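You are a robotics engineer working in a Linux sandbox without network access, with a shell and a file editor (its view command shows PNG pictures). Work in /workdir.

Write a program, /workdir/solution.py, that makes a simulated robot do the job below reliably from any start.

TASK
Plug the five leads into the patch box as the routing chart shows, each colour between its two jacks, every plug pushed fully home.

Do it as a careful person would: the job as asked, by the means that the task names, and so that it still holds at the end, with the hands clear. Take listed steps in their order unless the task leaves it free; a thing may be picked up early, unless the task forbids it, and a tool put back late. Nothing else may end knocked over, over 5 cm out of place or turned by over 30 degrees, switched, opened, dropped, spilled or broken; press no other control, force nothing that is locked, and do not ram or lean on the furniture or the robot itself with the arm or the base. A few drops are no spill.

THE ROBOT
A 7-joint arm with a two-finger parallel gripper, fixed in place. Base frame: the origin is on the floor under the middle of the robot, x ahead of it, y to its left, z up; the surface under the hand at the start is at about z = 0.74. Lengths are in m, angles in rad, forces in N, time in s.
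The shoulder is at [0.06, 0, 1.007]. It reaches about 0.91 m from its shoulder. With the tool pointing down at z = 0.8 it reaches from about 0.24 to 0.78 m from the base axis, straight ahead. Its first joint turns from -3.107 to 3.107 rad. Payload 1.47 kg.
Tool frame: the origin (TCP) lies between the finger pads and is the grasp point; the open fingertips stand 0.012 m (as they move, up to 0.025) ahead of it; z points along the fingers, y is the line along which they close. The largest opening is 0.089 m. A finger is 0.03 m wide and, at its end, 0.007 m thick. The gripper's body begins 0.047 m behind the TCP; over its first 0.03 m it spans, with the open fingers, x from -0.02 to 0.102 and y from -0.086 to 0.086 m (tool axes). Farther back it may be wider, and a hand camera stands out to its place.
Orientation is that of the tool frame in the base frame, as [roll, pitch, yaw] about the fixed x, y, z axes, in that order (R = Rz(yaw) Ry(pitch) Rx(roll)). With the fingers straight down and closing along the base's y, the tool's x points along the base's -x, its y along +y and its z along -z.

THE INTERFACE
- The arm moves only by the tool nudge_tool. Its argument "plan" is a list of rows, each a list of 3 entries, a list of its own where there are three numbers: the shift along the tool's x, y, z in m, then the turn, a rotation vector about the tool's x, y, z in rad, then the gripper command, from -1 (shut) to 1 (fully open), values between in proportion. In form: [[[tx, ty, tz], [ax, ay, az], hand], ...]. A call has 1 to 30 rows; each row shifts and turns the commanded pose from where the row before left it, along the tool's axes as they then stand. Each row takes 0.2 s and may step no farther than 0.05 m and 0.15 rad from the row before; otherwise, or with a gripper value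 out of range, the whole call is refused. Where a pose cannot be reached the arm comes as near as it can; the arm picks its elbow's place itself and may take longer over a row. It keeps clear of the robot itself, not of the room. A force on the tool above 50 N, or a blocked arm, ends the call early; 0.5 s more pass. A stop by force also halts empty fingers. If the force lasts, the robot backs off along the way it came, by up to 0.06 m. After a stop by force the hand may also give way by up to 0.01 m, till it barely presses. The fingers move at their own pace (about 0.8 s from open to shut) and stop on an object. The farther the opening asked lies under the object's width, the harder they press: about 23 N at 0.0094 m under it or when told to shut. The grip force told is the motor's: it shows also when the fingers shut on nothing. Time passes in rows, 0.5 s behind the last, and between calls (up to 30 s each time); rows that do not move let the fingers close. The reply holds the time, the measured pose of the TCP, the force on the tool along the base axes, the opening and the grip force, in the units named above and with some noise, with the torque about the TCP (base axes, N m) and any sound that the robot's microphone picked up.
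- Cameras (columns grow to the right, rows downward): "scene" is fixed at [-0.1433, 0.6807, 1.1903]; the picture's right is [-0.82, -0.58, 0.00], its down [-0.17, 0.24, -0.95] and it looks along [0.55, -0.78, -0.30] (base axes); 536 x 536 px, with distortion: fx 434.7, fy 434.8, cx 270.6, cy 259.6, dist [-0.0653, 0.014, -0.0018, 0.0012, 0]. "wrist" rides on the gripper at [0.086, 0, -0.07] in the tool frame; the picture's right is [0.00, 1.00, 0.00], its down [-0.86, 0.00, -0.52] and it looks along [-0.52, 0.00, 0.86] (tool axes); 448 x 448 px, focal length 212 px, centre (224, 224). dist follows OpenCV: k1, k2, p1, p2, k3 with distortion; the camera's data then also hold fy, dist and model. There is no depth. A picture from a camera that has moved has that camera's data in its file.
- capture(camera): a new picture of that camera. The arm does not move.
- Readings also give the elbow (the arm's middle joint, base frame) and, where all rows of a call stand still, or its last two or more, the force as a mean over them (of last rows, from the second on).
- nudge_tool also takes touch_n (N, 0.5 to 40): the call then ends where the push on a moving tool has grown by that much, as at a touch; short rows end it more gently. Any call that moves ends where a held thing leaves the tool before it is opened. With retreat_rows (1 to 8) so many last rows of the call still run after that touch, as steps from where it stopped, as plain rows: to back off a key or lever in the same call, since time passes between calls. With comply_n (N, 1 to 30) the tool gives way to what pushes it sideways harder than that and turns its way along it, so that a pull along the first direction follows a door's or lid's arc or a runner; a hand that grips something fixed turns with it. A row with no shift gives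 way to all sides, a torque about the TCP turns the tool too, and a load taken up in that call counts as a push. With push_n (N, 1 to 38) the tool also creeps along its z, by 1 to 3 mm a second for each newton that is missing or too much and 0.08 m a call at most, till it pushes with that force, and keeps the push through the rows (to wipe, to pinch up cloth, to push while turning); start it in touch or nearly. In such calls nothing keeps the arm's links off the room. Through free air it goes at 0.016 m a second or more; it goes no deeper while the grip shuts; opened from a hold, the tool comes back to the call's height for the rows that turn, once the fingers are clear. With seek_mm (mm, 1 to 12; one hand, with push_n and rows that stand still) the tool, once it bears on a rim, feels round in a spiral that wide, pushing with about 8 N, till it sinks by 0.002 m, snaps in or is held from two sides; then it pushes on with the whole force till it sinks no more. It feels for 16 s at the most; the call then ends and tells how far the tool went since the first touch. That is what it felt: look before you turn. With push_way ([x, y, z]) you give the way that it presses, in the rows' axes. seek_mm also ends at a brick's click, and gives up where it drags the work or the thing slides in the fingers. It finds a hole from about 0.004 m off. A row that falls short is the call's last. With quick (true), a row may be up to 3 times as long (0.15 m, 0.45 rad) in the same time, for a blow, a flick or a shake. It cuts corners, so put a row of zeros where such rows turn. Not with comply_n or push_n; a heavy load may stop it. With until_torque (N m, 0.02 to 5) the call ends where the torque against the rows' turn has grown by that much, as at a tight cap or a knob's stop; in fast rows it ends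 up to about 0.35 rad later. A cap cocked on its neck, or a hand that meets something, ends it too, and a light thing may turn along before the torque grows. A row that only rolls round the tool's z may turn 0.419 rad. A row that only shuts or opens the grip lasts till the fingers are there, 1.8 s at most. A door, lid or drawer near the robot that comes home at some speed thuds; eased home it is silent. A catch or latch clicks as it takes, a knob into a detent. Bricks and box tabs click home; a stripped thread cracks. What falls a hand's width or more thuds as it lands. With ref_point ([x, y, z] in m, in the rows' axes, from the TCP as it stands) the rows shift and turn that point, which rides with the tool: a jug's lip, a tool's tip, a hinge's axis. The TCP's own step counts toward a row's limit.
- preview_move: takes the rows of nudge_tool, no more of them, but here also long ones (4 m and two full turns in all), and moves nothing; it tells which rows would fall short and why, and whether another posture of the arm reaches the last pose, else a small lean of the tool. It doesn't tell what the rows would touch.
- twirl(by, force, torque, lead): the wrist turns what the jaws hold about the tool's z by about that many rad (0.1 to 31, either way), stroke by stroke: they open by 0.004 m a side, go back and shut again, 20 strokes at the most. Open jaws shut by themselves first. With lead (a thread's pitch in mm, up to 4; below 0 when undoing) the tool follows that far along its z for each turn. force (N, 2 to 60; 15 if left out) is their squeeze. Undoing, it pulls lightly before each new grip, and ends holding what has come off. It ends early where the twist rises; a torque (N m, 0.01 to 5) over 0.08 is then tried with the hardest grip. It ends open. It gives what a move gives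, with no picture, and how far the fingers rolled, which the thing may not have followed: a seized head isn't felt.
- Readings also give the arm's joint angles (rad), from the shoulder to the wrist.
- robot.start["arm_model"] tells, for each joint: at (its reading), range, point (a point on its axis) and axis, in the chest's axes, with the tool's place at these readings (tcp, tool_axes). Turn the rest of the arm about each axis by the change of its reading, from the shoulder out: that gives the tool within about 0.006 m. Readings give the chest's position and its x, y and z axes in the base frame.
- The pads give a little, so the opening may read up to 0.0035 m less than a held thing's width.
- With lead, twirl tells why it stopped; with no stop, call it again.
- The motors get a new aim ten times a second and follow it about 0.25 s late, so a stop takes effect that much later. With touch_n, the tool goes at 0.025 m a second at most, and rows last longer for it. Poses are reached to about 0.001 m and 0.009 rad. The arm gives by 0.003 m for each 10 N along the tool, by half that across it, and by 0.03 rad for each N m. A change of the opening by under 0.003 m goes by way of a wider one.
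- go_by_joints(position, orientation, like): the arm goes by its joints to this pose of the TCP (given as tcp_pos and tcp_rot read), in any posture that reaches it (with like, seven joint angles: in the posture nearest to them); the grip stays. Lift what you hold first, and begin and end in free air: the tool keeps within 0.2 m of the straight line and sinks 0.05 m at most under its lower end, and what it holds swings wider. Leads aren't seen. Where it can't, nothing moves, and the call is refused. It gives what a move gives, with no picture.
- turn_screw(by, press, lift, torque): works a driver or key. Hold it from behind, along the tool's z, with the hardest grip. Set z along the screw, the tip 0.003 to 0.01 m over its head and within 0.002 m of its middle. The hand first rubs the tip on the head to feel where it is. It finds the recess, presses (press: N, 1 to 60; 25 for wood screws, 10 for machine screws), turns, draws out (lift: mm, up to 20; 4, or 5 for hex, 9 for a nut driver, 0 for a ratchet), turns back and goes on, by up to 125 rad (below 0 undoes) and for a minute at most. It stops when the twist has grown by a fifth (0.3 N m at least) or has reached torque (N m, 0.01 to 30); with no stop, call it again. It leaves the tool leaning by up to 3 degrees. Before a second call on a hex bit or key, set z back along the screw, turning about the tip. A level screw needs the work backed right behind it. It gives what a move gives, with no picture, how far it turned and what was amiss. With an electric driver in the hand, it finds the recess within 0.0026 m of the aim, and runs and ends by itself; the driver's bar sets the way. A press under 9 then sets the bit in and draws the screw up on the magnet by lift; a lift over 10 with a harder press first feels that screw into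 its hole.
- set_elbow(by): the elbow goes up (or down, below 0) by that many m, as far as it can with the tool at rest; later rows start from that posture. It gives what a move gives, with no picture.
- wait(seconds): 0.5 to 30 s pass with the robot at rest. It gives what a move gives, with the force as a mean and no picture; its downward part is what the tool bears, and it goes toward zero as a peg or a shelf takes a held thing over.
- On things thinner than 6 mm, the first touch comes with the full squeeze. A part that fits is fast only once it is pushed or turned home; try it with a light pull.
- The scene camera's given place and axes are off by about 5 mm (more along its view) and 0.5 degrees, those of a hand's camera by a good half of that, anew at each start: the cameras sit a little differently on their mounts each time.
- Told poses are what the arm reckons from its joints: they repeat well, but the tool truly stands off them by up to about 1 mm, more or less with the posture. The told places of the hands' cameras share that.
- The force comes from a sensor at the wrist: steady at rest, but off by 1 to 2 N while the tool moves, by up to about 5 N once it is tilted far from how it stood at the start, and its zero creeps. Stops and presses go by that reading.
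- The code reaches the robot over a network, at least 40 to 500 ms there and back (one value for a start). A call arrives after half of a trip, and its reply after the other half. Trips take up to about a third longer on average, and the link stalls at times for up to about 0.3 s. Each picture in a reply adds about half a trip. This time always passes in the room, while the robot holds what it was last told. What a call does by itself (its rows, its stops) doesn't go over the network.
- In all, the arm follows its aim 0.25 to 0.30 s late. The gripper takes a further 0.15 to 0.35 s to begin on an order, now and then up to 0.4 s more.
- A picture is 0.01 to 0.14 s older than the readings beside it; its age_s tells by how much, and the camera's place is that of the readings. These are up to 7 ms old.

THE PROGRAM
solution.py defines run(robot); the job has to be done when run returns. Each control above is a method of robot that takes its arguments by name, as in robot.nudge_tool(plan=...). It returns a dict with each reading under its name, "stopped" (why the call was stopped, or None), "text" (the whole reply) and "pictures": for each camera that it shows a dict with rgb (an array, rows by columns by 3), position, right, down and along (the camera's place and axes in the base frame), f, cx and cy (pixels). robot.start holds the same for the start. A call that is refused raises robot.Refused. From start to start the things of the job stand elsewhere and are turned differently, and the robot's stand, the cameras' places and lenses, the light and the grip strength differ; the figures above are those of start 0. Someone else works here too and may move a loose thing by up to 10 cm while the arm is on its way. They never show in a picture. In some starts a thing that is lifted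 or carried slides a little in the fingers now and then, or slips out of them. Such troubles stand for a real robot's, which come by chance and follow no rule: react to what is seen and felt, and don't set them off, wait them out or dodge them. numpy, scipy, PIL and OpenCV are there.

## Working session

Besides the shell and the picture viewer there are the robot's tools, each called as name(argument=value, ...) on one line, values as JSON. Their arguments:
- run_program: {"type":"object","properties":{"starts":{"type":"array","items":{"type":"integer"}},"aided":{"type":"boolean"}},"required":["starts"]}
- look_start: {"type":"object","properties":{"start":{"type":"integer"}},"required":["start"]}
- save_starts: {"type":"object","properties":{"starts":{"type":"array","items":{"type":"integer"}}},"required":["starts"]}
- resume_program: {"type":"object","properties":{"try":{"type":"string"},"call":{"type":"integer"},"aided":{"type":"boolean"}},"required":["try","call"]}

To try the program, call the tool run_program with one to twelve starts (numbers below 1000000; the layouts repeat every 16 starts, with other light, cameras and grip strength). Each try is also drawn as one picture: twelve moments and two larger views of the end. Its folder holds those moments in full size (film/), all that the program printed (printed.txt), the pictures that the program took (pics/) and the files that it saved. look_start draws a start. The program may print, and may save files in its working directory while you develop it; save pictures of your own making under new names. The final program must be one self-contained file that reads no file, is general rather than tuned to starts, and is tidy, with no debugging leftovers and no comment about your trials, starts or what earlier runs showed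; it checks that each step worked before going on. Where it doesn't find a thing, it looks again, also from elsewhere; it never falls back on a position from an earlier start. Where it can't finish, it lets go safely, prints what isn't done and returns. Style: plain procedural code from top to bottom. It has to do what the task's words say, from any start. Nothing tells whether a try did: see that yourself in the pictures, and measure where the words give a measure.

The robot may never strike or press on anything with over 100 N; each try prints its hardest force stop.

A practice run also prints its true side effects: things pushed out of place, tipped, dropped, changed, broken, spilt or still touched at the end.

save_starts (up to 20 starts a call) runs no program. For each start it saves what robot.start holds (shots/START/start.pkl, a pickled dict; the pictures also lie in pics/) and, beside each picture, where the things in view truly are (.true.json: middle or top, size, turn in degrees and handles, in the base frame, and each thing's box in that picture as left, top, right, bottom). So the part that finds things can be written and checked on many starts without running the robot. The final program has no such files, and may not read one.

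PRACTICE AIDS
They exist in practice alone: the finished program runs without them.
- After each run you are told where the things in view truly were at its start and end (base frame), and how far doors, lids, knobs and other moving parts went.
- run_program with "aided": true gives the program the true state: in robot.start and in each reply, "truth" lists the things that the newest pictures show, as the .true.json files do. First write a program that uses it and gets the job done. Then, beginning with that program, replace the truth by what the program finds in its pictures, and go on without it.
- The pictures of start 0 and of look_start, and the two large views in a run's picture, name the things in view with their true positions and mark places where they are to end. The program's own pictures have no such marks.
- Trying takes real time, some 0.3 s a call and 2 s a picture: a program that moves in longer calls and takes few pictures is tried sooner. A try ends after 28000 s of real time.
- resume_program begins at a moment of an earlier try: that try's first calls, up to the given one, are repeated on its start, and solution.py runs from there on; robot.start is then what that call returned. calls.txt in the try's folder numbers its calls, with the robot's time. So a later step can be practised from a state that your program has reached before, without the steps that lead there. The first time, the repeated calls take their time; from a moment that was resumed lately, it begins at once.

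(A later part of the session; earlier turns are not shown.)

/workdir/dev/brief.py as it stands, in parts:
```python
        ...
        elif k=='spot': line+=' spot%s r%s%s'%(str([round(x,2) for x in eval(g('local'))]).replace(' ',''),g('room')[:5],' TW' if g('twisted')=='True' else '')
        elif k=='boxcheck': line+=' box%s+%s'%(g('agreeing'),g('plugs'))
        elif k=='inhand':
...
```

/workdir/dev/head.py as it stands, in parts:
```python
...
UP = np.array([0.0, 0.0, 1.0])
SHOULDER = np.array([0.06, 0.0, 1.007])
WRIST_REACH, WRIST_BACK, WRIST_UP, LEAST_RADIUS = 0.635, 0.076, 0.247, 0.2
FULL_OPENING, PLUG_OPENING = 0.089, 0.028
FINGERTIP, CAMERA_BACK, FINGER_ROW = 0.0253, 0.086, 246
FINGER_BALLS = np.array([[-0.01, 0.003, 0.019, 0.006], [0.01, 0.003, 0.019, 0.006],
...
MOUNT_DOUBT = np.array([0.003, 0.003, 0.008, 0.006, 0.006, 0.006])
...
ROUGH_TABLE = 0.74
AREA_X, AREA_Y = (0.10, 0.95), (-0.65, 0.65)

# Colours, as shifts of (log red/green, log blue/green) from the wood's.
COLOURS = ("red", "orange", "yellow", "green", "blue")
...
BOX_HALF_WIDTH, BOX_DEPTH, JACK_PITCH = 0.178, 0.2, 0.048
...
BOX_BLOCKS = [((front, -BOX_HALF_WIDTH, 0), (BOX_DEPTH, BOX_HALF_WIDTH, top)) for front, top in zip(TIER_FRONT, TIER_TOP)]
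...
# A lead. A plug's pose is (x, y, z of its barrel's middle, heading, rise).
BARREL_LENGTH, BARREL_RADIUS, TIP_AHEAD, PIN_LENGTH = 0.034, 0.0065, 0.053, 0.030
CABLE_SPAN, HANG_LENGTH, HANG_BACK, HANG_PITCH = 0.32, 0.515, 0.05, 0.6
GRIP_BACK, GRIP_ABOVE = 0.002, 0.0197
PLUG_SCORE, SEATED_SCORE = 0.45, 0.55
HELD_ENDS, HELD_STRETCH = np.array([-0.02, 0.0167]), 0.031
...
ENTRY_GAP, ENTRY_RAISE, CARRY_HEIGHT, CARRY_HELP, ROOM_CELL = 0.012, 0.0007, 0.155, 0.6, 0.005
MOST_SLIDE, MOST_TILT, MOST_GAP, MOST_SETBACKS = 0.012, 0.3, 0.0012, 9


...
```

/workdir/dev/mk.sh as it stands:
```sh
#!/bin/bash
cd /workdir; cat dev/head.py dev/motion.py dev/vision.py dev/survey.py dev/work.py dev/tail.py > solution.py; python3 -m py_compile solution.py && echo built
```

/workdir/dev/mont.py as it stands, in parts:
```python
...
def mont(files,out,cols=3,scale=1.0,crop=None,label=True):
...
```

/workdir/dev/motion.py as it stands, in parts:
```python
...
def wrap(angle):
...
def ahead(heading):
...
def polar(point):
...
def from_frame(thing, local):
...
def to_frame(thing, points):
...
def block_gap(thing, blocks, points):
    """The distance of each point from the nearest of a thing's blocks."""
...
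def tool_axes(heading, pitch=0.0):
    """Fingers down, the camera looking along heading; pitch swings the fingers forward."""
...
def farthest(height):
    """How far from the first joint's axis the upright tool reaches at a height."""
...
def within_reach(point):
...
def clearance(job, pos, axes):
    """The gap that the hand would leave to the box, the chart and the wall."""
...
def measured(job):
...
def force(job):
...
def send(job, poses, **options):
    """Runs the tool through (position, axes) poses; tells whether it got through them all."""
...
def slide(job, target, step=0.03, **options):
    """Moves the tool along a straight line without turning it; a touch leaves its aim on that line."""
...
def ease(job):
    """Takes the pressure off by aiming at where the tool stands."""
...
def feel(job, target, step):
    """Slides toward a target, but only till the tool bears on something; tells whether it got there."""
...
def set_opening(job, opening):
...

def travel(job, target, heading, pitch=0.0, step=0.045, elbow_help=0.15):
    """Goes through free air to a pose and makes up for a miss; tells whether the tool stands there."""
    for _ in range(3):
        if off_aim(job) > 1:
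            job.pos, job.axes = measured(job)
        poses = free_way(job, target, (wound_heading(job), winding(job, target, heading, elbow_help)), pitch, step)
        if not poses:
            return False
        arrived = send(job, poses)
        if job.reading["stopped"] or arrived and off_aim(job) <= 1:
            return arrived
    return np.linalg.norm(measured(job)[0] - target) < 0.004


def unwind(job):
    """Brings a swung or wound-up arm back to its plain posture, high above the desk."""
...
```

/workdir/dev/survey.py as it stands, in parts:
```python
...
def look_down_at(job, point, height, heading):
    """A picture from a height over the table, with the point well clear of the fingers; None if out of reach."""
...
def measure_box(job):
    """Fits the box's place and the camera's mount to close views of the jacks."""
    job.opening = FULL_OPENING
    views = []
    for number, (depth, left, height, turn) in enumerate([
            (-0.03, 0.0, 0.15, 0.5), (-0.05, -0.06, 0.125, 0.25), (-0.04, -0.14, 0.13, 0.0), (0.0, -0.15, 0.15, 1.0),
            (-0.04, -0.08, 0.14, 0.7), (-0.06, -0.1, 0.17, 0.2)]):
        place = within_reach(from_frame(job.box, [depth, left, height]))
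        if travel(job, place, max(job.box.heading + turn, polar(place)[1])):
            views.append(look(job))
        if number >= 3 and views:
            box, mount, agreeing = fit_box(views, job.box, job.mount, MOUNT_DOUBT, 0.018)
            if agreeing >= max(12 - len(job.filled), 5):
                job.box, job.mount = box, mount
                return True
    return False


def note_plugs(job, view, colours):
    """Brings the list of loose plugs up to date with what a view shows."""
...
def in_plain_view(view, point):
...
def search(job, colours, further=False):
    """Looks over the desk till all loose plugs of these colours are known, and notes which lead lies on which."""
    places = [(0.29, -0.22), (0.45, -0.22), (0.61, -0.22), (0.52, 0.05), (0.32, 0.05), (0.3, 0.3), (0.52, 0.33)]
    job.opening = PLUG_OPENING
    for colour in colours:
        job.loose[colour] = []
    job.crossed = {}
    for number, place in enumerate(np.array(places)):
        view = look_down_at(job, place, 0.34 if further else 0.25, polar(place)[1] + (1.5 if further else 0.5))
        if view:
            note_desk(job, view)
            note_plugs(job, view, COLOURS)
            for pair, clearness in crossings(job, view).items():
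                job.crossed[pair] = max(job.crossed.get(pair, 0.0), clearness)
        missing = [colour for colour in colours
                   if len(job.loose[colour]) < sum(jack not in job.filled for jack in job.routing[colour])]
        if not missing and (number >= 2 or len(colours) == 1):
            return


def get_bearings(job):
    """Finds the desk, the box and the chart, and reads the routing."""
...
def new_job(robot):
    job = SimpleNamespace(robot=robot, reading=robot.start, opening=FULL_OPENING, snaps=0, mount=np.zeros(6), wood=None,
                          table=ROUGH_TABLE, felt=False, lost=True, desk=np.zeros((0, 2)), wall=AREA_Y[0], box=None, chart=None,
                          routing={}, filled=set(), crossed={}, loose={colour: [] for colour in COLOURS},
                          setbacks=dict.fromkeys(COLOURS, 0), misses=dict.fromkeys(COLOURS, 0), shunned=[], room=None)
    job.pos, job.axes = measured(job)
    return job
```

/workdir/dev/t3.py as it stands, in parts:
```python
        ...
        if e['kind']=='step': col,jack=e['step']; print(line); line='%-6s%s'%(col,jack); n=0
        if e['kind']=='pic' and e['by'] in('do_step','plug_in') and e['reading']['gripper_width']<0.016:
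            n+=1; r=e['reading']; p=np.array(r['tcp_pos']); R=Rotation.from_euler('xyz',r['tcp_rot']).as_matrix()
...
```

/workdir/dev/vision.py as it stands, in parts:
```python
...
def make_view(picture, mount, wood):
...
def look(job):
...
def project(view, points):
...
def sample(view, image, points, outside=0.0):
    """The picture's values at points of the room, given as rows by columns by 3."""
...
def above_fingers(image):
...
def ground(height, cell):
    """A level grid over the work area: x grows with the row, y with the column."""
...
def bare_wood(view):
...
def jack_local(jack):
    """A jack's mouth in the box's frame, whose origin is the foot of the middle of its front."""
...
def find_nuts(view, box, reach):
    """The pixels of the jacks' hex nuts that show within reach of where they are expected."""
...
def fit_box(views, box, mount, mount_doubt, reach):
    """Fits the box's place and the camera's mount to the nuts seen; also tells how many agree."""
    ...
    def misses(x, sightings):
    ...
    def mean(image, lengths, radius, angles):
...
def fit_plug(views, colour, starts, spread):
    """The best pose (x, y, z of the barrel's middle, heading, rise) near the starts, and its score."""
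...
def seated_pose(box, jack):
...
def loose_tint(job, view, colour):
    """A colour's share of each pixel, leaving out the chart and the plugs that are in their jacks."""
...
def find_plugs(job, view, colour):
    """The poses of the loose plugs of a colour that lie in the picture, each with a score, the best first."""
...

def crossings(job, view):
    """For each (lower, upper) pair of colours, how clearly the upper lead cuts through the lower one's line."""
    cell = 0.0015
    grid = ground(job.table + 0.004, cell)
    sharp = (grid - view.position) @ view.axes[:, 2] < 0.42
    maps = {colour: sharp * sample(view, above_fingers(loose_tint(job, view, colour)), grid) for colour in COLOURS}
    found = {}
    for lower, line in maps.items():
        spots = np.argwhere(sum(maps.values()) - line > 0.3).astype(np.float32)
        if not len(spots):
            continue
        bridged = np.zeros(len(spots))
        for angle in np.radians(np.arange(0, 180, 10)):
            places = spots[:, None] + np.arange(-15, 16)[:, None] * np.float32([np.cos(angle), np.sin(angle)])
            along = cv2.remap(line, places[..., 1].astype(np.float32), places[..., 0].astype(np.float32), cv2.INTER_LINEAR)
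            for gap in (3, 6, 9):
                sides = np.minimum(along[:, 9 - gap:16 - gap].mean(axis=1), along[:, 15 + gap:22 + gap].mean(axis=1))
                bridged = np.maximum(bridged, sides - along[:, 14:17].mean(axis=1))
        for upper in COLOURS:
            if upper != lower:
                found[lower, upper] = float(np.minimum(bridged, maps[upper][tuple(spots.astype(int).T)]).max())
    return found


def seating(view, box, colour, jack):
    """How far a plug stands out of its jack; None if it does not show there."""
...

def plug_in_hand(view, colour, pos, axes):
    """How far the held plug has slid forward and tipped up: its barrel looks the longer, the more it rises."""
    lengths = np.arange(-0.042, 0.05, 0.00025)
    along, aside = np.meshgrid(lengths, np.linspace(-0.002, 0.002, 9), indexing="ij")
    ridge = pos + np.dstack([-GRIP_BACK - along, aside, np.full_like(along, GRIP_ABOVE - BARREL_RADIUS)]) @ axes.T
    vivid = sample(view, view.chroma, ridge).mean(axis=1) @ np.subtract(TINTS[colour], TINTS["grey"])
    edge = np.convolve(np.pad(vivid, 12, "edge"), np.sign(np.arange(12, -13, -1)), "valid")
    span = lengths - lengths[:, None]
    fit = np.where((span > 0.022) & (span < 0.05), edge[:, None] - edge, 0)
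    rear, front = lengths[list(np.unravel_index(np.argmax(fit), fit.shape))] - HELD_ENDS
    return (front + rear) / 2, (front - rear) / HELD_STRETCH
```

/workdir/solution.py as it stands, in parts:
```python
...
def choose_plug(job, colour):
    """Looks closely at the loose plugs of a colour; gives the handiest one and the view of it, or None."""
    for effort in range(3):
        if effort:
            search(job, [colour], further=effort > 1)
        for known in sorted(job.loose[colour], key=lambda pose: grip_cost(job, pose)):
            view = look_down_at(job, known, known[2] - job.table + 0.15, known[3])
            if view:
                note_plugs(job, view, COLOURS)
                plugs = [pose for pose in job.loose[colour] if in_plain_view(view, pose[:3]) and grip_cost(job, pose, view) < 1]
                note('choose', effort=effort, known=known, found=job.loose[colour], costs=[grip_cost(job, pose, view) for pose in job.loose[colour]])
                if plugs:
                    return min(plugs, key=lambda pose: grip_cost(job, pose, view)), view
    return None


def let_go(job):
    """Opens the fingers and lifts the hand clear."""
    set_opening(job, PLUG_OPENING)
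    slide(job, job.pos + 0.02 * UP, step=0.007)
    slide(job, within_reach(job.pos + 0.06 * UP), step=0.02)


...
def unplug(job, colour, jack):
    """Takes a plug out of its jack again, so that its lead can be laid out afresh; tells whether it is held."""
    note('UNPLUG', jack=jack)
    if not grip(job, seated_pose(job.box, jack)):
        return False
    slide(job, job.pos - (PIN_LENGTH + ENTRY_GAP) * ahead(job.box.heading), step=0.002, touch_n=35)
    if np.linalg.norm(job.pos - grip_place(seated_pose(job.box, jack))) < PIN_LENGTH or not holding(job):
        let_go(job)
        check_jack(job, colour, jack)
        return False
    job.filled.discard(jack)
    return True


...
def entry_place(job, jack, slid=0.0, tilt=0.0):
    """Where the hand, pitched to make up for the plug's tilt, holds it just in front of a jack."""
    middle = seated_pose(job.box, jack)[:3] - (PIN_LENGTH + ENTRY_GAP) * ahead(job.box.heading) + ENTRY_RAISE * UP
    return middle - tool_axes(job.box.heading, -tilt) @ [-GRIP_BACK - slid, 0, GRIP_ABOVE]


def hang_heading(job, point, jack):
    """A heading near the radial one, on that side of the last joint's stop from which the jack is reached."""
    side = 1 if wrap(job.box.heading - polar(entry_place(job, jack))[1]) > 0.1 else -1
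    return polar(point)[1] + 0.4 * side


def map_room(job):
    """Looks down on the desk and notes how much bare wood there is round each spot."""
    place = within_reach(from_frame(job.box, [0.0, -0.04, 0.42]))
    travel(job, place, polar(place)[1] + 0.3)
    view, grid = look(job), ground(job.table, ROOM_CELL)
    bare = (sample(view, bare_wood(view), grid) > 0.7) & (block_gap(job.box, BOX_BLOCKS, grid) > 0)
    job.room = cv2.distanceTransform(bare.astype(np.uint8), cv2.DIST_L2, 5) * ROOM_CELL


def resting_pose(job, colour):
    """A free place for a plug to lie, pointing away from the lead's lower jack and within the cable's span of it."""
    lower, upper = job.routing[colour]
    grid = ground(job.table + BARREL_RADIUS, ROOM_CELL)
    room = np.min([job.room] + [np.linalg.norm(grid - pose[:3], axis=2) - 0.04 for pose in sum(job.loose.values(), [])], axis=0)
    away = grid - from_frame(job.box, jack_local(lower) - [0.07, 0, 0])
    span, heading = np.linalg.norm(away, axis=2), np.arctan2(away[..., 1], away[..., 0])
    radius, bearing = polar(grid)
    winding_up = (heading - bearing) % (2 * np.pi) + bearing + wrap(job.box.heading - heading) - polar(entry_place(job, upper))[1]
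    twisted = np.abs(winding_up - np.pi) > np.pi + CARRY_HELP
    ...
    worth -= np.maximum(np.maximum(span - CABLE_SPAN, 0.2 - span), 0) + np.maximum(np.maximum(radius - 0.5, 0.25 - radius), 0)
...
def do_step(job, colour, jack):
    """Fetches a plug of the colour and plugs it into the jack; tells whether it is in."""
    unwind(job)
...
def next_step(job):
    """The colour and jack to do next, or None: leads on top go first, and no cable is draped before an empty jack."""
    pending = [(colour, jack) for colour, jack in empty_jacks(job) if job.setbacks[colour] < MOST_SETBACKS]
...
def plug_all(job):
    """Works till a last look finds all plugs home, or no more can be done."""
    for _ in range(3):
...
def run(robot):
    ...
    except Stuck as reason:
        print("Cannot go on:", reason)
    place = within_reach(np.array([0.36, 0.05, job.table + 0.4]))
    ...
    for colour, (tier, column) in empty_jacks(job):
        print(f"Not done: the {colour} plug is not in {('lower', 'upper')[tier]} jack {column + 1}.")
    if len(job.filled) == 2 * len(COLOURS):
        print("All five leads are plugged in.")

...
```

```bash
cd /workdir/dev; python3 - <<'EOF'
h=open('head.py').read()
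h=h.replace("FULL_OPENING, PLUG_OPENING = 0.089, 0.028","FULL_OPENING, PLUG_OPENING = 0.089, 0.022")
h=h.replace("FINGERTIP, CAMERA_BACK, FINGER_ROW = 0.0253,","FINGERTIP, CAMERA_BACK, FINGER_ROW = 0.0252,")
h=h.replace("AREA_X, AREA_Y = (0.10, 0.95), (-0.65, 0.65)\n","""AREA_X, AREA_Y = (0.10, 0.95), (-0.65, 0.65)
SEARCH_PLACES = np.array([(0.29, -0.22), (0.45, -0.22), (0.61, -0.22), (0.52, 0.05), (0.32, 0.05), (0.3, 0.3), (0.52, 0.33)])
""")
h=h.replace("""MOST_SLIDE, MOST_TILT, MOST_GAP, MOST_SETBACKS = 0.012, 0.3, 0.0012, 9
""","""MOST_SLIDE, MOST_TILT, MOST_GAP, MOST_MISSES, MOST_SETBACKS = 0.012, 0.3, 0.0025, 3, 12
SNAG_FORCE, HOME_FORCE, JAM_FORCE, PUSH_STIFFNESS = 7, 16, 20, 1900
""")
h=h.replace("BARREL_LENGTH, BARREL_RADIUS, TIP_AHEAD, PIN_LENGTH = 0.034, 0.0065, 0.053, 0.030","BARREL_LENGTH, BARREL_RADIUS, TIP_AHEAD, PIN_LENGTH, CABLE_RADIUS = 0.034, 0.0065, 0.053, 0.030, 0.002")
h=h.replace("PLUG_SCORE, SEATED_SCORE","PLUG_WIDTHS, CABLE_WIDTHS = (0.0095, 0.0145), (0.001, 0.0145)\nPLUG_SCORE, SEATED_SCORE")
open('head.py','w').write(h)

m=open('motion.py').read()
m=m.replace("def travel(job, target, heading, pitch=0.0, step=0.045, elbow_help=0.15):","def travel(job, target, heading, pitch=0.0, step=0.045, elbow_help=0.15, **options):")
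m=m.replace("        arrived = send(job, poses)\n","        arrived = send(job, poses, **options)\n")
open('motion.py','w').write(m)

s=open('survey.py').read()
s=s.replace("    places = [(0.29, -0.22), (0.45, -0.22), (0.61, -0.22), (0.52, 0.05), (0.32, 0.05), (0.3, 0.3), (0.52, 0.33)]\n","")
s=s.replace("for number, place in enumerate(np.array(places)):","for number, place in enumerate(SEARCH_PLACES):")
s=s.replace("fit_box(views, job.box, job.mount, MOUNT_DOUBT, 0.018)","fit_box(views, job.box, job.mount, MOUNT_DOUBT / (20 if job.filled else 1), 0.018)")
s=s.replace("shunned=[], room=None)","shunned=[], room=None,\n                          gaps={}, taken=None, widths=PLUG_WIDTHS, grip_above=GRIP_ABOVE)")
open('survey.py','w').write(s)

v=open('vision.py').read()
v=v.replace("def plug_in_hand(view, colour, pos, axes):","def plug_in_hand(view, colour, pos, axes, grip_above):").replace("np.full_like(along, GRIP_ABOVE - BARREL_RADIUS)","np.full_like(along, grip_above - BARREL_RADIUS)")
v=v.replace('''def crossings(job, view):''','''def mean_round(view, image, poses, lengths, offsets):
    """The picture's mean over a level patch round each pose: so far along its heading, and so far aside."""
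    along, aside = (grid.reshape(1, -1, 1) for grid in np.meshgrid(lengths, offsets))
    headings = poses[:, None, 3]
    return sample(view, image, poses[:, None, :3] + along * ahead(headings) + aside * ahead(headings + np.pi / 2)).mean(axis=1)


def find_cable(job, view, colour):
    """Poses for gripping straight, free stretches of a cable on the desk; those near a plug come first."""
    tint, grid = above_fingers(loose_tint(job, view, colour)), ground(job.table + CABLE_RADIUS, 0.003)
    spots = grid[sample(view, tint, grid) > 0.6][:800]
    if not len(spots):
        return []
    poses = np.array([[*spot, heading, 0] for spot in spots for heading in np.radians(np.arange(0, 360, 10))])
    lengths = np.linspace(-0.018, 0.018, 9)
    clear = mean_round(view, tint, poses, lengths, [0]) * mean_round(view, bare_wood(view), poses, lengths, np.r_[-20:-7:4, 8:21:4] * 0.001) ** 3
    from_plug = np.min([np.linalg.norm(poses[:, :3] - plug[:3], axis=1) for plug in job.loose[colour]] + [np.ones(len(poses))], axis=0)
    order = np.argsort(3 * np.abs(from_plug - 0.08) - clear)
    return poses[order[clear[order] > 0.5]] + [0, 0, BARREL_RADIUS - CABLE_RADIUS - 0.001, 0, 0]


def crossings(job, view):''')
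open('vision.py','w').write(v)
EOF
cat > work.py <<'EOF'


# ---------------------------------------------------------------- taking a plug

def grip_place(pose):
    return pose[:3] - GRIP_BACK * ahead(pose[3]) + GRIP_ABOVE * UP


def holding(job):
    return job.opening == 0 and job.widths[0] < job.reading["gripper_width"] < job.widths[1]


def grip_cost(job, pose):
    """How awkward a place is to grip at; from 1 on it is not worth trying."""
    place = grip_place(pose)
    radius = polar(place)[0]
    cost = 0.1 * radius + 30 * max(LEAST_RADIUS + 0.01 - radius, radius - farthest(place[2]) + 0.02, 0)
    cost += 100 * max(0.012 - clearance(job, place, tool_axes(pose[3])), 0)
    return cost + 0.3 * sum(np.linalg.norm(pose[:3] - other) < 0.015 for other in job.shunned)


def crowding(view, colour, pose):
    """How much lies beside a plug, where the fingers go, and across its barrel."""
    others = np.max([view.tints[other] for other in COLOURS if other != colour], axis=0)
    lengths = np.linspace(-0.017, 0.013, 16)
    beside = mean_round(view, np.maximum(others, view.tints[colour]), pose[None], lengths, np.r_[-26:-9:2, 10:27:2] * 0.001)
    return float(beside[0] + 2 * mean_round(view, others, pose[None] + [0, 0, BARREL_RADIUS, 0, 0], lengths, [-0.002, 0, 0.002])[0])


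def choose_plug(job, colour):
    """Looks closely at the loose plugs of a colour; gives the handiest one and the view of it, or None."""
    for effort in range(3):
        if effort:
            search(job, [colour], further=effort > 1)
        for known in sorted(job.loose[colour], key=lambda pose: grip_cost(job, pose)):
            view = look_down_at(job, known, known[2] - job.table + 0.15, known[3])
            if view:
                note_plugs(job, view, COLOURS)
                plugs = [(grip_cost(job, pose) + crowding(view, colour, pose), pose) for pose in job.loose[colour] if in_plain_view(view, pose[:3])]
                cost, pose = min(plugs, key=lambda plug: plug[0], default=(1, None))
                note('choose', effort=effort, known=known, plugs=plugs)
                if cost < 1:
                    return pose, view
    return None


def let_go(job):
    """Opens the fingers and lifts the hand clear."""
    set_opening(job, PLUG_OPENING)
    slide(job, job.pos + 0.02 * UP, step=0.007)
    slide(job, within_reach(job.pos + 0.06 * UP), step=0.02)


def grip(job, pose, widths=PLUG_WIDTHS):
    """Lowers the fingers round a plug or a cable and shuts them; tells whether they hold it."""
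    place = grip_place(pose)
    job.opening, job.widths, job.taken = PLUG_OPENING, widths, pose
    if not travel(job, place + 0.02 * UP, pose[3], step=0.02):
        return False
    feel(job, place, 0.0016)
    job.grip_above = job.pos[2] - pose[2]
    if job.grip_above < GRIP_ABOVE + 0.004:
        set_opening(job, 0.0)
    note('grip', above=job.pos[2] - place[2], width=job.reading['gripper_width'])
    if not holding(job):
        let_go(job)
    return holding(job)


def take_plug(job, colour):
    """Chooses a loose plug, checks its pose from just above it and takes it; tells whether it is held."""
    chosen = choose_plug(job, colour)
    if not chosen:
        job.misses[colour] = MOST_MISSES
        return False
    pose, view = chosen
    if travel(job, grip_place(pose) + 0.05 * UP, pose[3]):
        views = [view, look(job)]
        free, free_score = fit_plug(views, colour, [pose], [0.002, 0.002, 0.002, 0.05, 0.06])
        flat, flat_score = fit_plug(views[1:], colour, [pose], [0.002, 0.002, 0, 0.05, 0])
        note('take', colour=colour, first=pose, free=free, free_score=free_score, flat=flat, flat_score=flat_score)
        if min(flat_score, free_score) > PLUG_SCORE and grip(job, free if free[2] > flat[2] + 0.003 else flat):
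            job.loose[colour] = [other for other in job.loose[colour] if other is not pose]
            return True
    job.shunned.append(pose[:3])
    return False


def take_cable(job, colour):
    """Takes a lead whose plugs cannot be gripped by a free stretch of its cable; tells whether it is held."""
    note('CABLE', colour=colour)
    for place in [pose[:2] - 0.08 * ahead(pose[3])[:2] for pose in job.loose[colour]] + list(SEARCH_PLACES):
        view = look_down_at(job, place, 0.2, polar(place)[1] + 0.5)
        pose = next((pose for pose in find_cable(job, view, colour) if grip_cost(job, pose) < 0.3), None) if view else None
        if pose is not None:
            job.shunned.append(pose[:3])
            if travel(job, grip_place(pose) + 0.07 * UP, pose[3]) and grip(job, pose, CABLE_WIDTHS):
                return True
    return False


def unplug(job, colour, jack):
    """Takes a plug out of its jack again, so that its lead can be laid out afresh; tells whether it is held."""
    note('UNPLUG', jack=jack)
    home, into = seated_pose(job.box, jack), ahead(job.box.heading)
    if not grip(job, home):
        return False
    job.taken = home - np.append((PIN_LENGTH + ENTRY_GAP) * into, [0, 0])
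    if any(slide(job, grip_place(job.taken), step=0.002, touch_n=JAM_FORCE) for _ in range(3)) and holding(job):
        job.filled.discard(jack)
        return True
    let_go(job)
    check_jack(job, colour, jack)
    return False


# ---------------------------------------------------------------- carrying a lead

def entry_place(job, jack, slid=0.0, tilt=0.0):
    """Where the hand, pitched to make up for the plug's tilt, holds it just in front of a jack."""
    middle = seated_pose(job.box, jack)[:3] - (PIN_LENGTH + ENTRY_GAP) * ahead(job.box.heading) + ENTRY_RAISE * UP
    return middle - tool_axes(job.box.heading, -tilt) @ [-GRIP_BACK - slid, 0, job.grip_above]


def hang_heading(job, point, jack):
    """A heading near the radial one, on that side of the last joint's stop from which the jack is reached."""
    side = 1 if wrap(job.box.heading - polar(entry_place(job, jack))[1]) > 0.1 else -1
    return polar(point)[1] + 0.4 * side


def map_room(job):
    """Looks down on the desk and notes how much bare wood there is round each spot."""
    place = within_reach(from_frame(job.box, [0.0, -0.04, 0.42]))
    travel(job, place, polar(place)[1] + 0.3)
    view, grid = look(job), ground(job.table, ROOM_CELL)
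    bare = (sample(view, bare_wood(view), grid) > 0.7) & (block_gap(job.box, BOX_BLOCKS, grid) > 0)
    job.room = cv2.distanceTransform(bare.astype(np.uint8), cv2.DIST_L2, 5) * ROOM_CELL


def drapes(job, colour):
    """The colour whose empty lower jack would be hidden by this lead's cable from its upper jack, or None."""
    below = (0, job.routing[colour][1][1])
    return next((other for other, jacks in job.routing.items() if other != colour and below in jacks and below not in job.filled), None)


def resting_pose(job, colour):
    """A free place for a plug to lie, pointing away from the lead's lower jack and within the cable's span of it."""
    lower, upper = job.routing[colour]
    grid = ground(job.table + BARREL_RADIUS, ROOM_CELL)
    room = np.min([job.room] + [np.linalg.norm(grid - pose[:3], axis=2) - 0.04 for pose in sum(job.loose.values(), [])], axis=0)
    away = grid - from_frame(job.box, jack_local(lower) - [0.07, 0, 0])
    span, heading = np.linalg.norm(away, axis=2), np.arctan2(away[..., 1], away[..., 0])
    radius, bearing = polar(grid)
    winding_up = (heading - bearing) % (2 * np.pi) + bearing + wrap(job.box.heading - heading) - polar(entry_place(job, upper))[1]
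    twisted = np.abs(winding_up - np.pi) > np.pi + CARRY_HELP
    in_front = np.clip((BOX_HALF_WIDTH + 0.1 - np.abs(to_frame(job.box, grid)[..., 1])) / 0.05, 0, 1)
    worth = np.minimum(room, 0.07) + 0.1 * np.minimum(room, 0.12) - 0.01 * twisted - 0.01 * np.abs(bearing - polar(job.pos)[1])
    worth -= np.maximum(0.09 - block_gap(job.box, BOX_BLOCKS, grid), 0) + 0.05 * in_front * bool(drapes(job, colour))
    worth -= np.maximum(np.maximum(span - CABLE_SPAN, 0.2 - span), 0) + np.maximum(np.maximum(radius - 0.5, 0.25 - radius), 0)
    best = np.unravel_index(np.argmax(worth), worth.shape)
    note('spot', spot=grid[best], local=to_frame(job.box, grid[best])[:2], room=room[best], span=span[best], twisted=twisted[best], heading=heading[best])
    return np.array([*grid[best], heading[best], 0.0])


def carry(job, target, heading, pitch=0.0, elbow_help=CARRY_HELP):
    """Lifts the held thing clear of the box and takes it to a target; gives up where its cable is caught."""
    clear = within_reach(np.append(job.pos[:2], job.table + CARRY_HEIGHT))
    for _ in range(3):
        if not holding(job):
            break
        if job.pos[2] > clear[2] - 0.01 or slide(job, clear, touch_n=SNAG_FORCE):
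            if travel(job, target, heading, pitch, 0.03, elbow_help, touch_n=SNAG_FORCE):
                return holding(job)
        note('SNAG', pos=job.pos, why=(job.reading['stopped'] or 'short')[:60])
        elbow_help *= bool(job.reading["stopped"])
    return False


def above(job, point):
    return np.append(point[:2], job.table + CARRY_HEIGHT)


def lay_lead(job, colour):
    """Lifts the lead till it hangs free, and lays its far plug down on the way to the lower jack; tells whether it did."""
    job.loose[colour], job.crossed = [], {pair: value for pair, value in job.crossed.items() if colour not in pair}
    pose, jack = resting_pose(job, colour), job.routing[colour][0]
    radius, bearing = polar(np.maximum(job.pos, [job.desk[:, 0].min() + 0.19, job.wall + 0.25, 0]))
    top = SHOULDER * [1, 1, 0] + np.clip(radius, 0.38, 0.54) * ahead(bearing) + (job.table + HANG_LENGTH + 0.06) * UP
    tip = np.append(pose[:2], job.table) + 0.045 * ahead(pose[3])
    over = tip + HANG_BACK * ahead(hang_heading(job, tip, jack)) + HANG_LENGTH * UP
    if not carry(job, top, hang_heading(job, top, jack), HANG_PITCH, 0.15):
        return False
    for place, step in ((over + 0.06 * UP, 0.025), (over, 0.012), (over - 0.1 * (ahead(pose[3]) + UP), 0.018)):
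        travel(job, place, hang_heading(job, place, jack), HANG_PITCH, step)
        if not holding(job):
            return False
    job.loose[colour] = [pose]
    return True


def put_down(job, colour):
    """Lays what is held on a free spot of the desk, or else back where it came from, and lets go."""
    for pose in (resting_pose(job, colour), job.taken):
        note('PUTDOWN', pose=pose)
        if carry(job, above(job, pose), pose[3]):
            job.loose[colour].append(pose)
            break
    if holding(job):
        feel(job, np.append(job.pos[:2], job.table + BARREL_RADIUS + GRIP_ABOVE), 0.005)
    let_go(job)


# ---------------------------------------------------------------- plugging in

def seated_plugs(job):
    return [(colour, jack) for colour, jacks in job.routing.items() for jack in jacks if jack in job.filled]


def box_in_place(job, view):
    """Whether enough nuts and seated plugs show where they should; follows a slight shift of the box."""
    gaps = [seating(view, job.box, colour, jack) for colour, jack in seated_plugs(job)]
    box, _, nuts = fit_box([view], job.box, job.mount, MOUNT_DOUBT / 100, 0.006)
    note('boxcheck', agreeing=nuts, plugs=sum(gap is not None and gap < 0.004 for gap in gaps), shift=to_frame(job.box, box.origin), turn=box.heading - job.box.heading)
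    if nuts >= 4 and np.linalg.norm(box.origin - job.box.origin) > 0.0015:
        job.box = box
    return nuts + sum(gap is not None and gap < 0.004 for gap in gaps) >= 3


def find_hole(job, entry):
    """Slides the pin from just in front of a jack well into it, feeling round for its mouth if need be."""
    into = ahead(job.box.heading)
    for width in (6, 10):
        slide(job, entry + (ENTRY_GAP + PIN_LENGTH - 0.008) * into, step=0.002, touch_n=6)
        note('push1', short=ENTRY_GAP + PIN_LENGTH - (job.pos - entry) @ into)
        if holding(job) and (job.pos - entry) @ into < ENTRY_GAP + 0.014:
            send(job, [(job.pos, job.axes)] * 5, push_n=15, seek_mm=width, push_way=(job.axes.T @ into).tolist())
            job.pos, job.axes = measured(job)
            note('seek', short=ENTRY_GAP + PIN_LENGTH - (job.pos - entry) @ into)
        depth = (job.pos - entry) @ into
        if not holding(job) or depth > ENTRY_GAP + 0.011:
            return holding(job)
        slide(job, job.pos - depth * into, step=0.003)
    return False


def push_home(job, home, free, snaps):
    """Pushes the held plug on till it has snapped in and bears firmly, or jams; tells whether it snapped."""
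    into = ahead(job.box.heading)
    advance = max((home - job.pos) @ into + 0.003, 0.004)
    for _ in range(7):
        slide(job, job.pos + advance * into, step=0.002, touch_n=30)
        pressing, wanted = (free - force(job)) @ into, HOME_FORCE if job.snaps > snaps else JAM_FORCE
        note('push2', short=(home - measured(job)[0]) @ into, snaps=job.snaps - snaps, force=pressing)
        if pressing > wanted or not holding(job):
            break
        advance = np.clip((HOME_FORCE + 1.5 - pressing) / PUSH_STIFFNESS, 0.0015, 0.005)
    ease(job)
    return job.snaps > snaps


def plug_in(job, colour, jack):
    """Brings the held plug to a jack, pushes it home and lets go, or else puts it down; tells whether it snapped in."""
    into = ahead(job.box.heading)
    if not carry(job, above(job, entry_place(job, jack)), job.box.heading):
        return False
    view = look(job)
    job.lost = not box_in_place(job, view)
    slid, tilt = plug_in_hand(view, colour, *measured(job), job.grip_above)
    note('inhand', slid=slid, tilt=np.degrees(tilt))
    if job.lost or abs(slid) > MOST_SLIDE or abs(tilt) > MOST_TILT:
        return False
    tilt *= abs(tilt) > 0.04
    entry = entry_place(job, jack, slid, tilt)
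    if not (travel(job, above(job, entry) - 0.02 * UP, job.box.heading, -tilt, 0.02, 1.0) and feel(job, entry + 0.006 * UP, 0.005)
            and travel(job, entry, job.box.heading, -tilt, 0.004, 1.0) and holding(job)):
        return False
    look(job)  # dev
    free, snaps = force(job), job.snaps
    if not find_hole(job, entry):
        return False
    snapped = push_home(job, entry + (ENTRY_GAP + PIN_LENGTH) * into, free, snaps)
    let_go(job)
    if snapped:
        job.filled.add(jack)
    return snapped


def look_at_jack(job, colour, jack):
    """Notes whether a jack is filled and how far its plug stands out; gives that gap, or None if no plug shows."""
    place = grip_place(seated_pose(job.box, jack))
    for back, height, turn in ((0.0, 0.08, 0.0), (0.03, 0.1, 0.4), (-0.02, 0.1, -0.4)):
        travel(job, place + height * UP - back * ahead(job.box.heading), job.box.heading + turn, elbow_help=CARRY_HELP)
        view = look(job)
        gap = seating(view, job.box, colour, jack)
        note('seated', jack=jack, gap=gap)
        if gap is not None:
            job.filled.add(jack)
            job.gaps[jack] = gap
            return gap
        if jack in dict(find_nuts(view, job.box, 0.004)):
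            job.filled.discard(jack)
            break
    return None


def check_jack(job, colour, jack, most_gap=MOST_GAP):
    """Looks at a jack and presses its plug in if that stands out; tells whether the plug is home."""
    home, gap = seated_pose(job.box, jack), look_at_jack(job, colour, jack)
    if gap is not None and gap > most_gap and grip(job, home - np.append(gap * ahead(home[3]), [0, 0])):
        note('REPUSH', gap=gap)
        push_home(job, grip_place(home), force(job), job.snaps)
        let_go(job)
        look_at_jack(job, colour, jack)
    return is_home(job, jack)


def is_home(job, jack):
    return jack in job.filled and job.gaps.get(jack, 0) <= MOST_GAP


# ---------------------------------------------------------------- the job

def do_step(job, colour, jack):
    """Fetches a plug of the colour and plugs it into the jack; tells whether it is in."""
    unwind(job)
    if job.lost:
        get_bearings(job)
    anchors = [other for other in job.routing[colour] if other in job.filled]
    stuck = job.misses[colour] >= MOST_MISSES
    if stuck or not anchors:
        map_room(job)
    if stuck:
        jack, job.misses[colour] = job.routing[colour][0], 0
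        held = unplug(job, colour, anchors[0]) if anchors else take_cable(job, colour)
    else:
        held = take_plug(job, colour)
    if not held:
        return False
    look(job)  # dev
    ready = lay_lead(job, colour) if stuck or not anchors else True
    snapped = ready and job.widths == PLUG_WIDTHS and plug_in(job, colour, jack)
    if holding(job):
        put_down(job, colour)
        return False
    if job.opening == 0:
        let_go(job)
    check_jack(job, colour, jack, MOST_GAP if snapped else -PIN_LENGTH)
    return jack in job.filled


def next_step(job):
    """The colour and jack to do next, or None: leads on top go first, and no cable is draped before an empty jack."""
    empty = {colour: [jack for jack in jacks if jack not in job.filled] for colour, jacks in job.routing.items()}
    pending = [colour for colour in COLOURS if empty[colour] and job.setbacks[colour] < MOST_SETBACKS]
    awaited = [drapes(job, colour) for colour in pending if len(empty[colour]) == 1]

    def rank(colour):
        if len(empty[colour]) == 1:
            return 0.5 * bool(drapes(job, colour)), 0
        if colour in awaited and job.setbacks[colour] < 2:
            return 0.2, 0
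        covered = any(value > max(0.45, job.crossed.get((upper, under), 0)) for (under, upper), value in job.crossed.items() if under == colour)
        nearest = min([polar(pose[:3])[0] for pose in job.loose[colour]], default=1)
        return 1 + 2 * covered + bool(drapes(job, colour)) + job.setbacks[colour] // 2, nearest

    colour = min(pending, key=rank, default=None)
    return colour and (colour, empty[colour][0])


def plug_all(job):
    """Works till a last look finds all plugs home, or no more can be done."""
    for _ in range(3):
        while step := next_step(job):
            colour = step[0]
            note('step', step=step)
            if do_step(job, *step):
                job.misses[colour] = 0
            else:
                job.misses[colour] += 1
                job.setbacks[colour] += 1
                note('FAILED', step=step)
        note('step', step=('inspect', (9, 9)))
        if all([check_jack(job, colour, jack) for colour, jack in sorted(seated_plugs(job), key=lambda plug: plug[1][::-1])]):
            return


def run(robot):
    job = new_job(robot)
    try:
        get_bearings(job)
        search(job, COLOURS)
        plug_all(job)
    except Stuck as reason:
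        print("Cannot go on:", reason)
    place = within_reach(np.array([0.36, 0.05, job.table + 0.4]))
    travel(job, place, polar(place)[1] + 0.3)
    look(job)  # dev
    undone = [f"the {colour} plug is not home in {('lower', 'upper')[tier]} jack {column + 1}"
              for colour, jacks in job.routing.items() for tier, column in jacks if not is_home(job, (tier, column))]
    if undone or not job.routing:
        print("Not done:", "; ".join(undone) or "no lead is plugged in")
    else:
        print("All five leads are plugged in.")
EOF
./mk.sh
cat > t4.py <<'EOF'
exec(open('/workdir/dev/load.py').read())
note=lambda *a,**k:None
ims=[]
for run,n,col in [('013_start251',69,'green'),('013_start251',9,'green'),('013_start251',8,'blue'),('013_start249',40,'red'),('013_start246',8,'red'),('013_start246',8,'yellow')]:
    L,job=pickle.load(open(f'/workdir/runs/{run}/log.pkl','rb')); e={e['n']:e for e in L if e['kind']=='pic'}[n]
    v=make_view(e['pic'],e['mount'],e['wood']); job.filled=e['filled']; job.box=e['box']; job.shunned=[]
    job.loose[col]=[p for p,s in find_plugs(job,v,col)]
    t=time.time(); ps=find_cable(job,v,col); best=next((p for p in ps if grip_cost(job,p)<0.3),None); print(run,n,len(ps),best,time.time()-t,[round(crowding(v,col,p),2) for p in job.loose[col]])
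    im=np.ascontiguousarray(e['pic']['rgb'][:340,:,::-1])
    if best is not None:
        for s in (-1,1):
            q=project(v,np.array([best[:3]-0.0035*UP+a*ahead(best[3])+s*0.011*ahead(best[3]+np.pi/2) for a in(-0.015,0.015)])).astype(int); cv2.line(im,tuple(q[0].tolist()),tuple(q[1].tolist()),(255,0,255),1)
    ims.append(im)
mont(ims,'/workdir/v/p.png',3,1.0)
EOF
python3 t4.py
```

```text
built
013_start251 69 64 [ 0.592      -0.149       0.7452      0.52359878  0.        ] 0.08911657333374023 [0.27, 0.32, 0.01]
013_start251 9 172 [ 0.673      -0.197       0.7452      1.04719755  0.        ] 0.06237435340881348 [0.02, 0.02]
013_start251 8 0 None 0.014501333236694336 [0.01]
013_start249 40 164 [ 0.244      -0.221       0.7448      4.71238898  0.        ] 0.03728222846984863 [0.15, 0.14]
013_start246 8 480 [ 0.412      -0.2         0.7453      1.57079633  0.        ] 0.06333565711975098 [0.12, 0.09]
013_start246 8 816 [ 0.439      -0.224       0.7453      1.57079633  0.        ] 0.06696796417236328 [0.11, 0.01]
```

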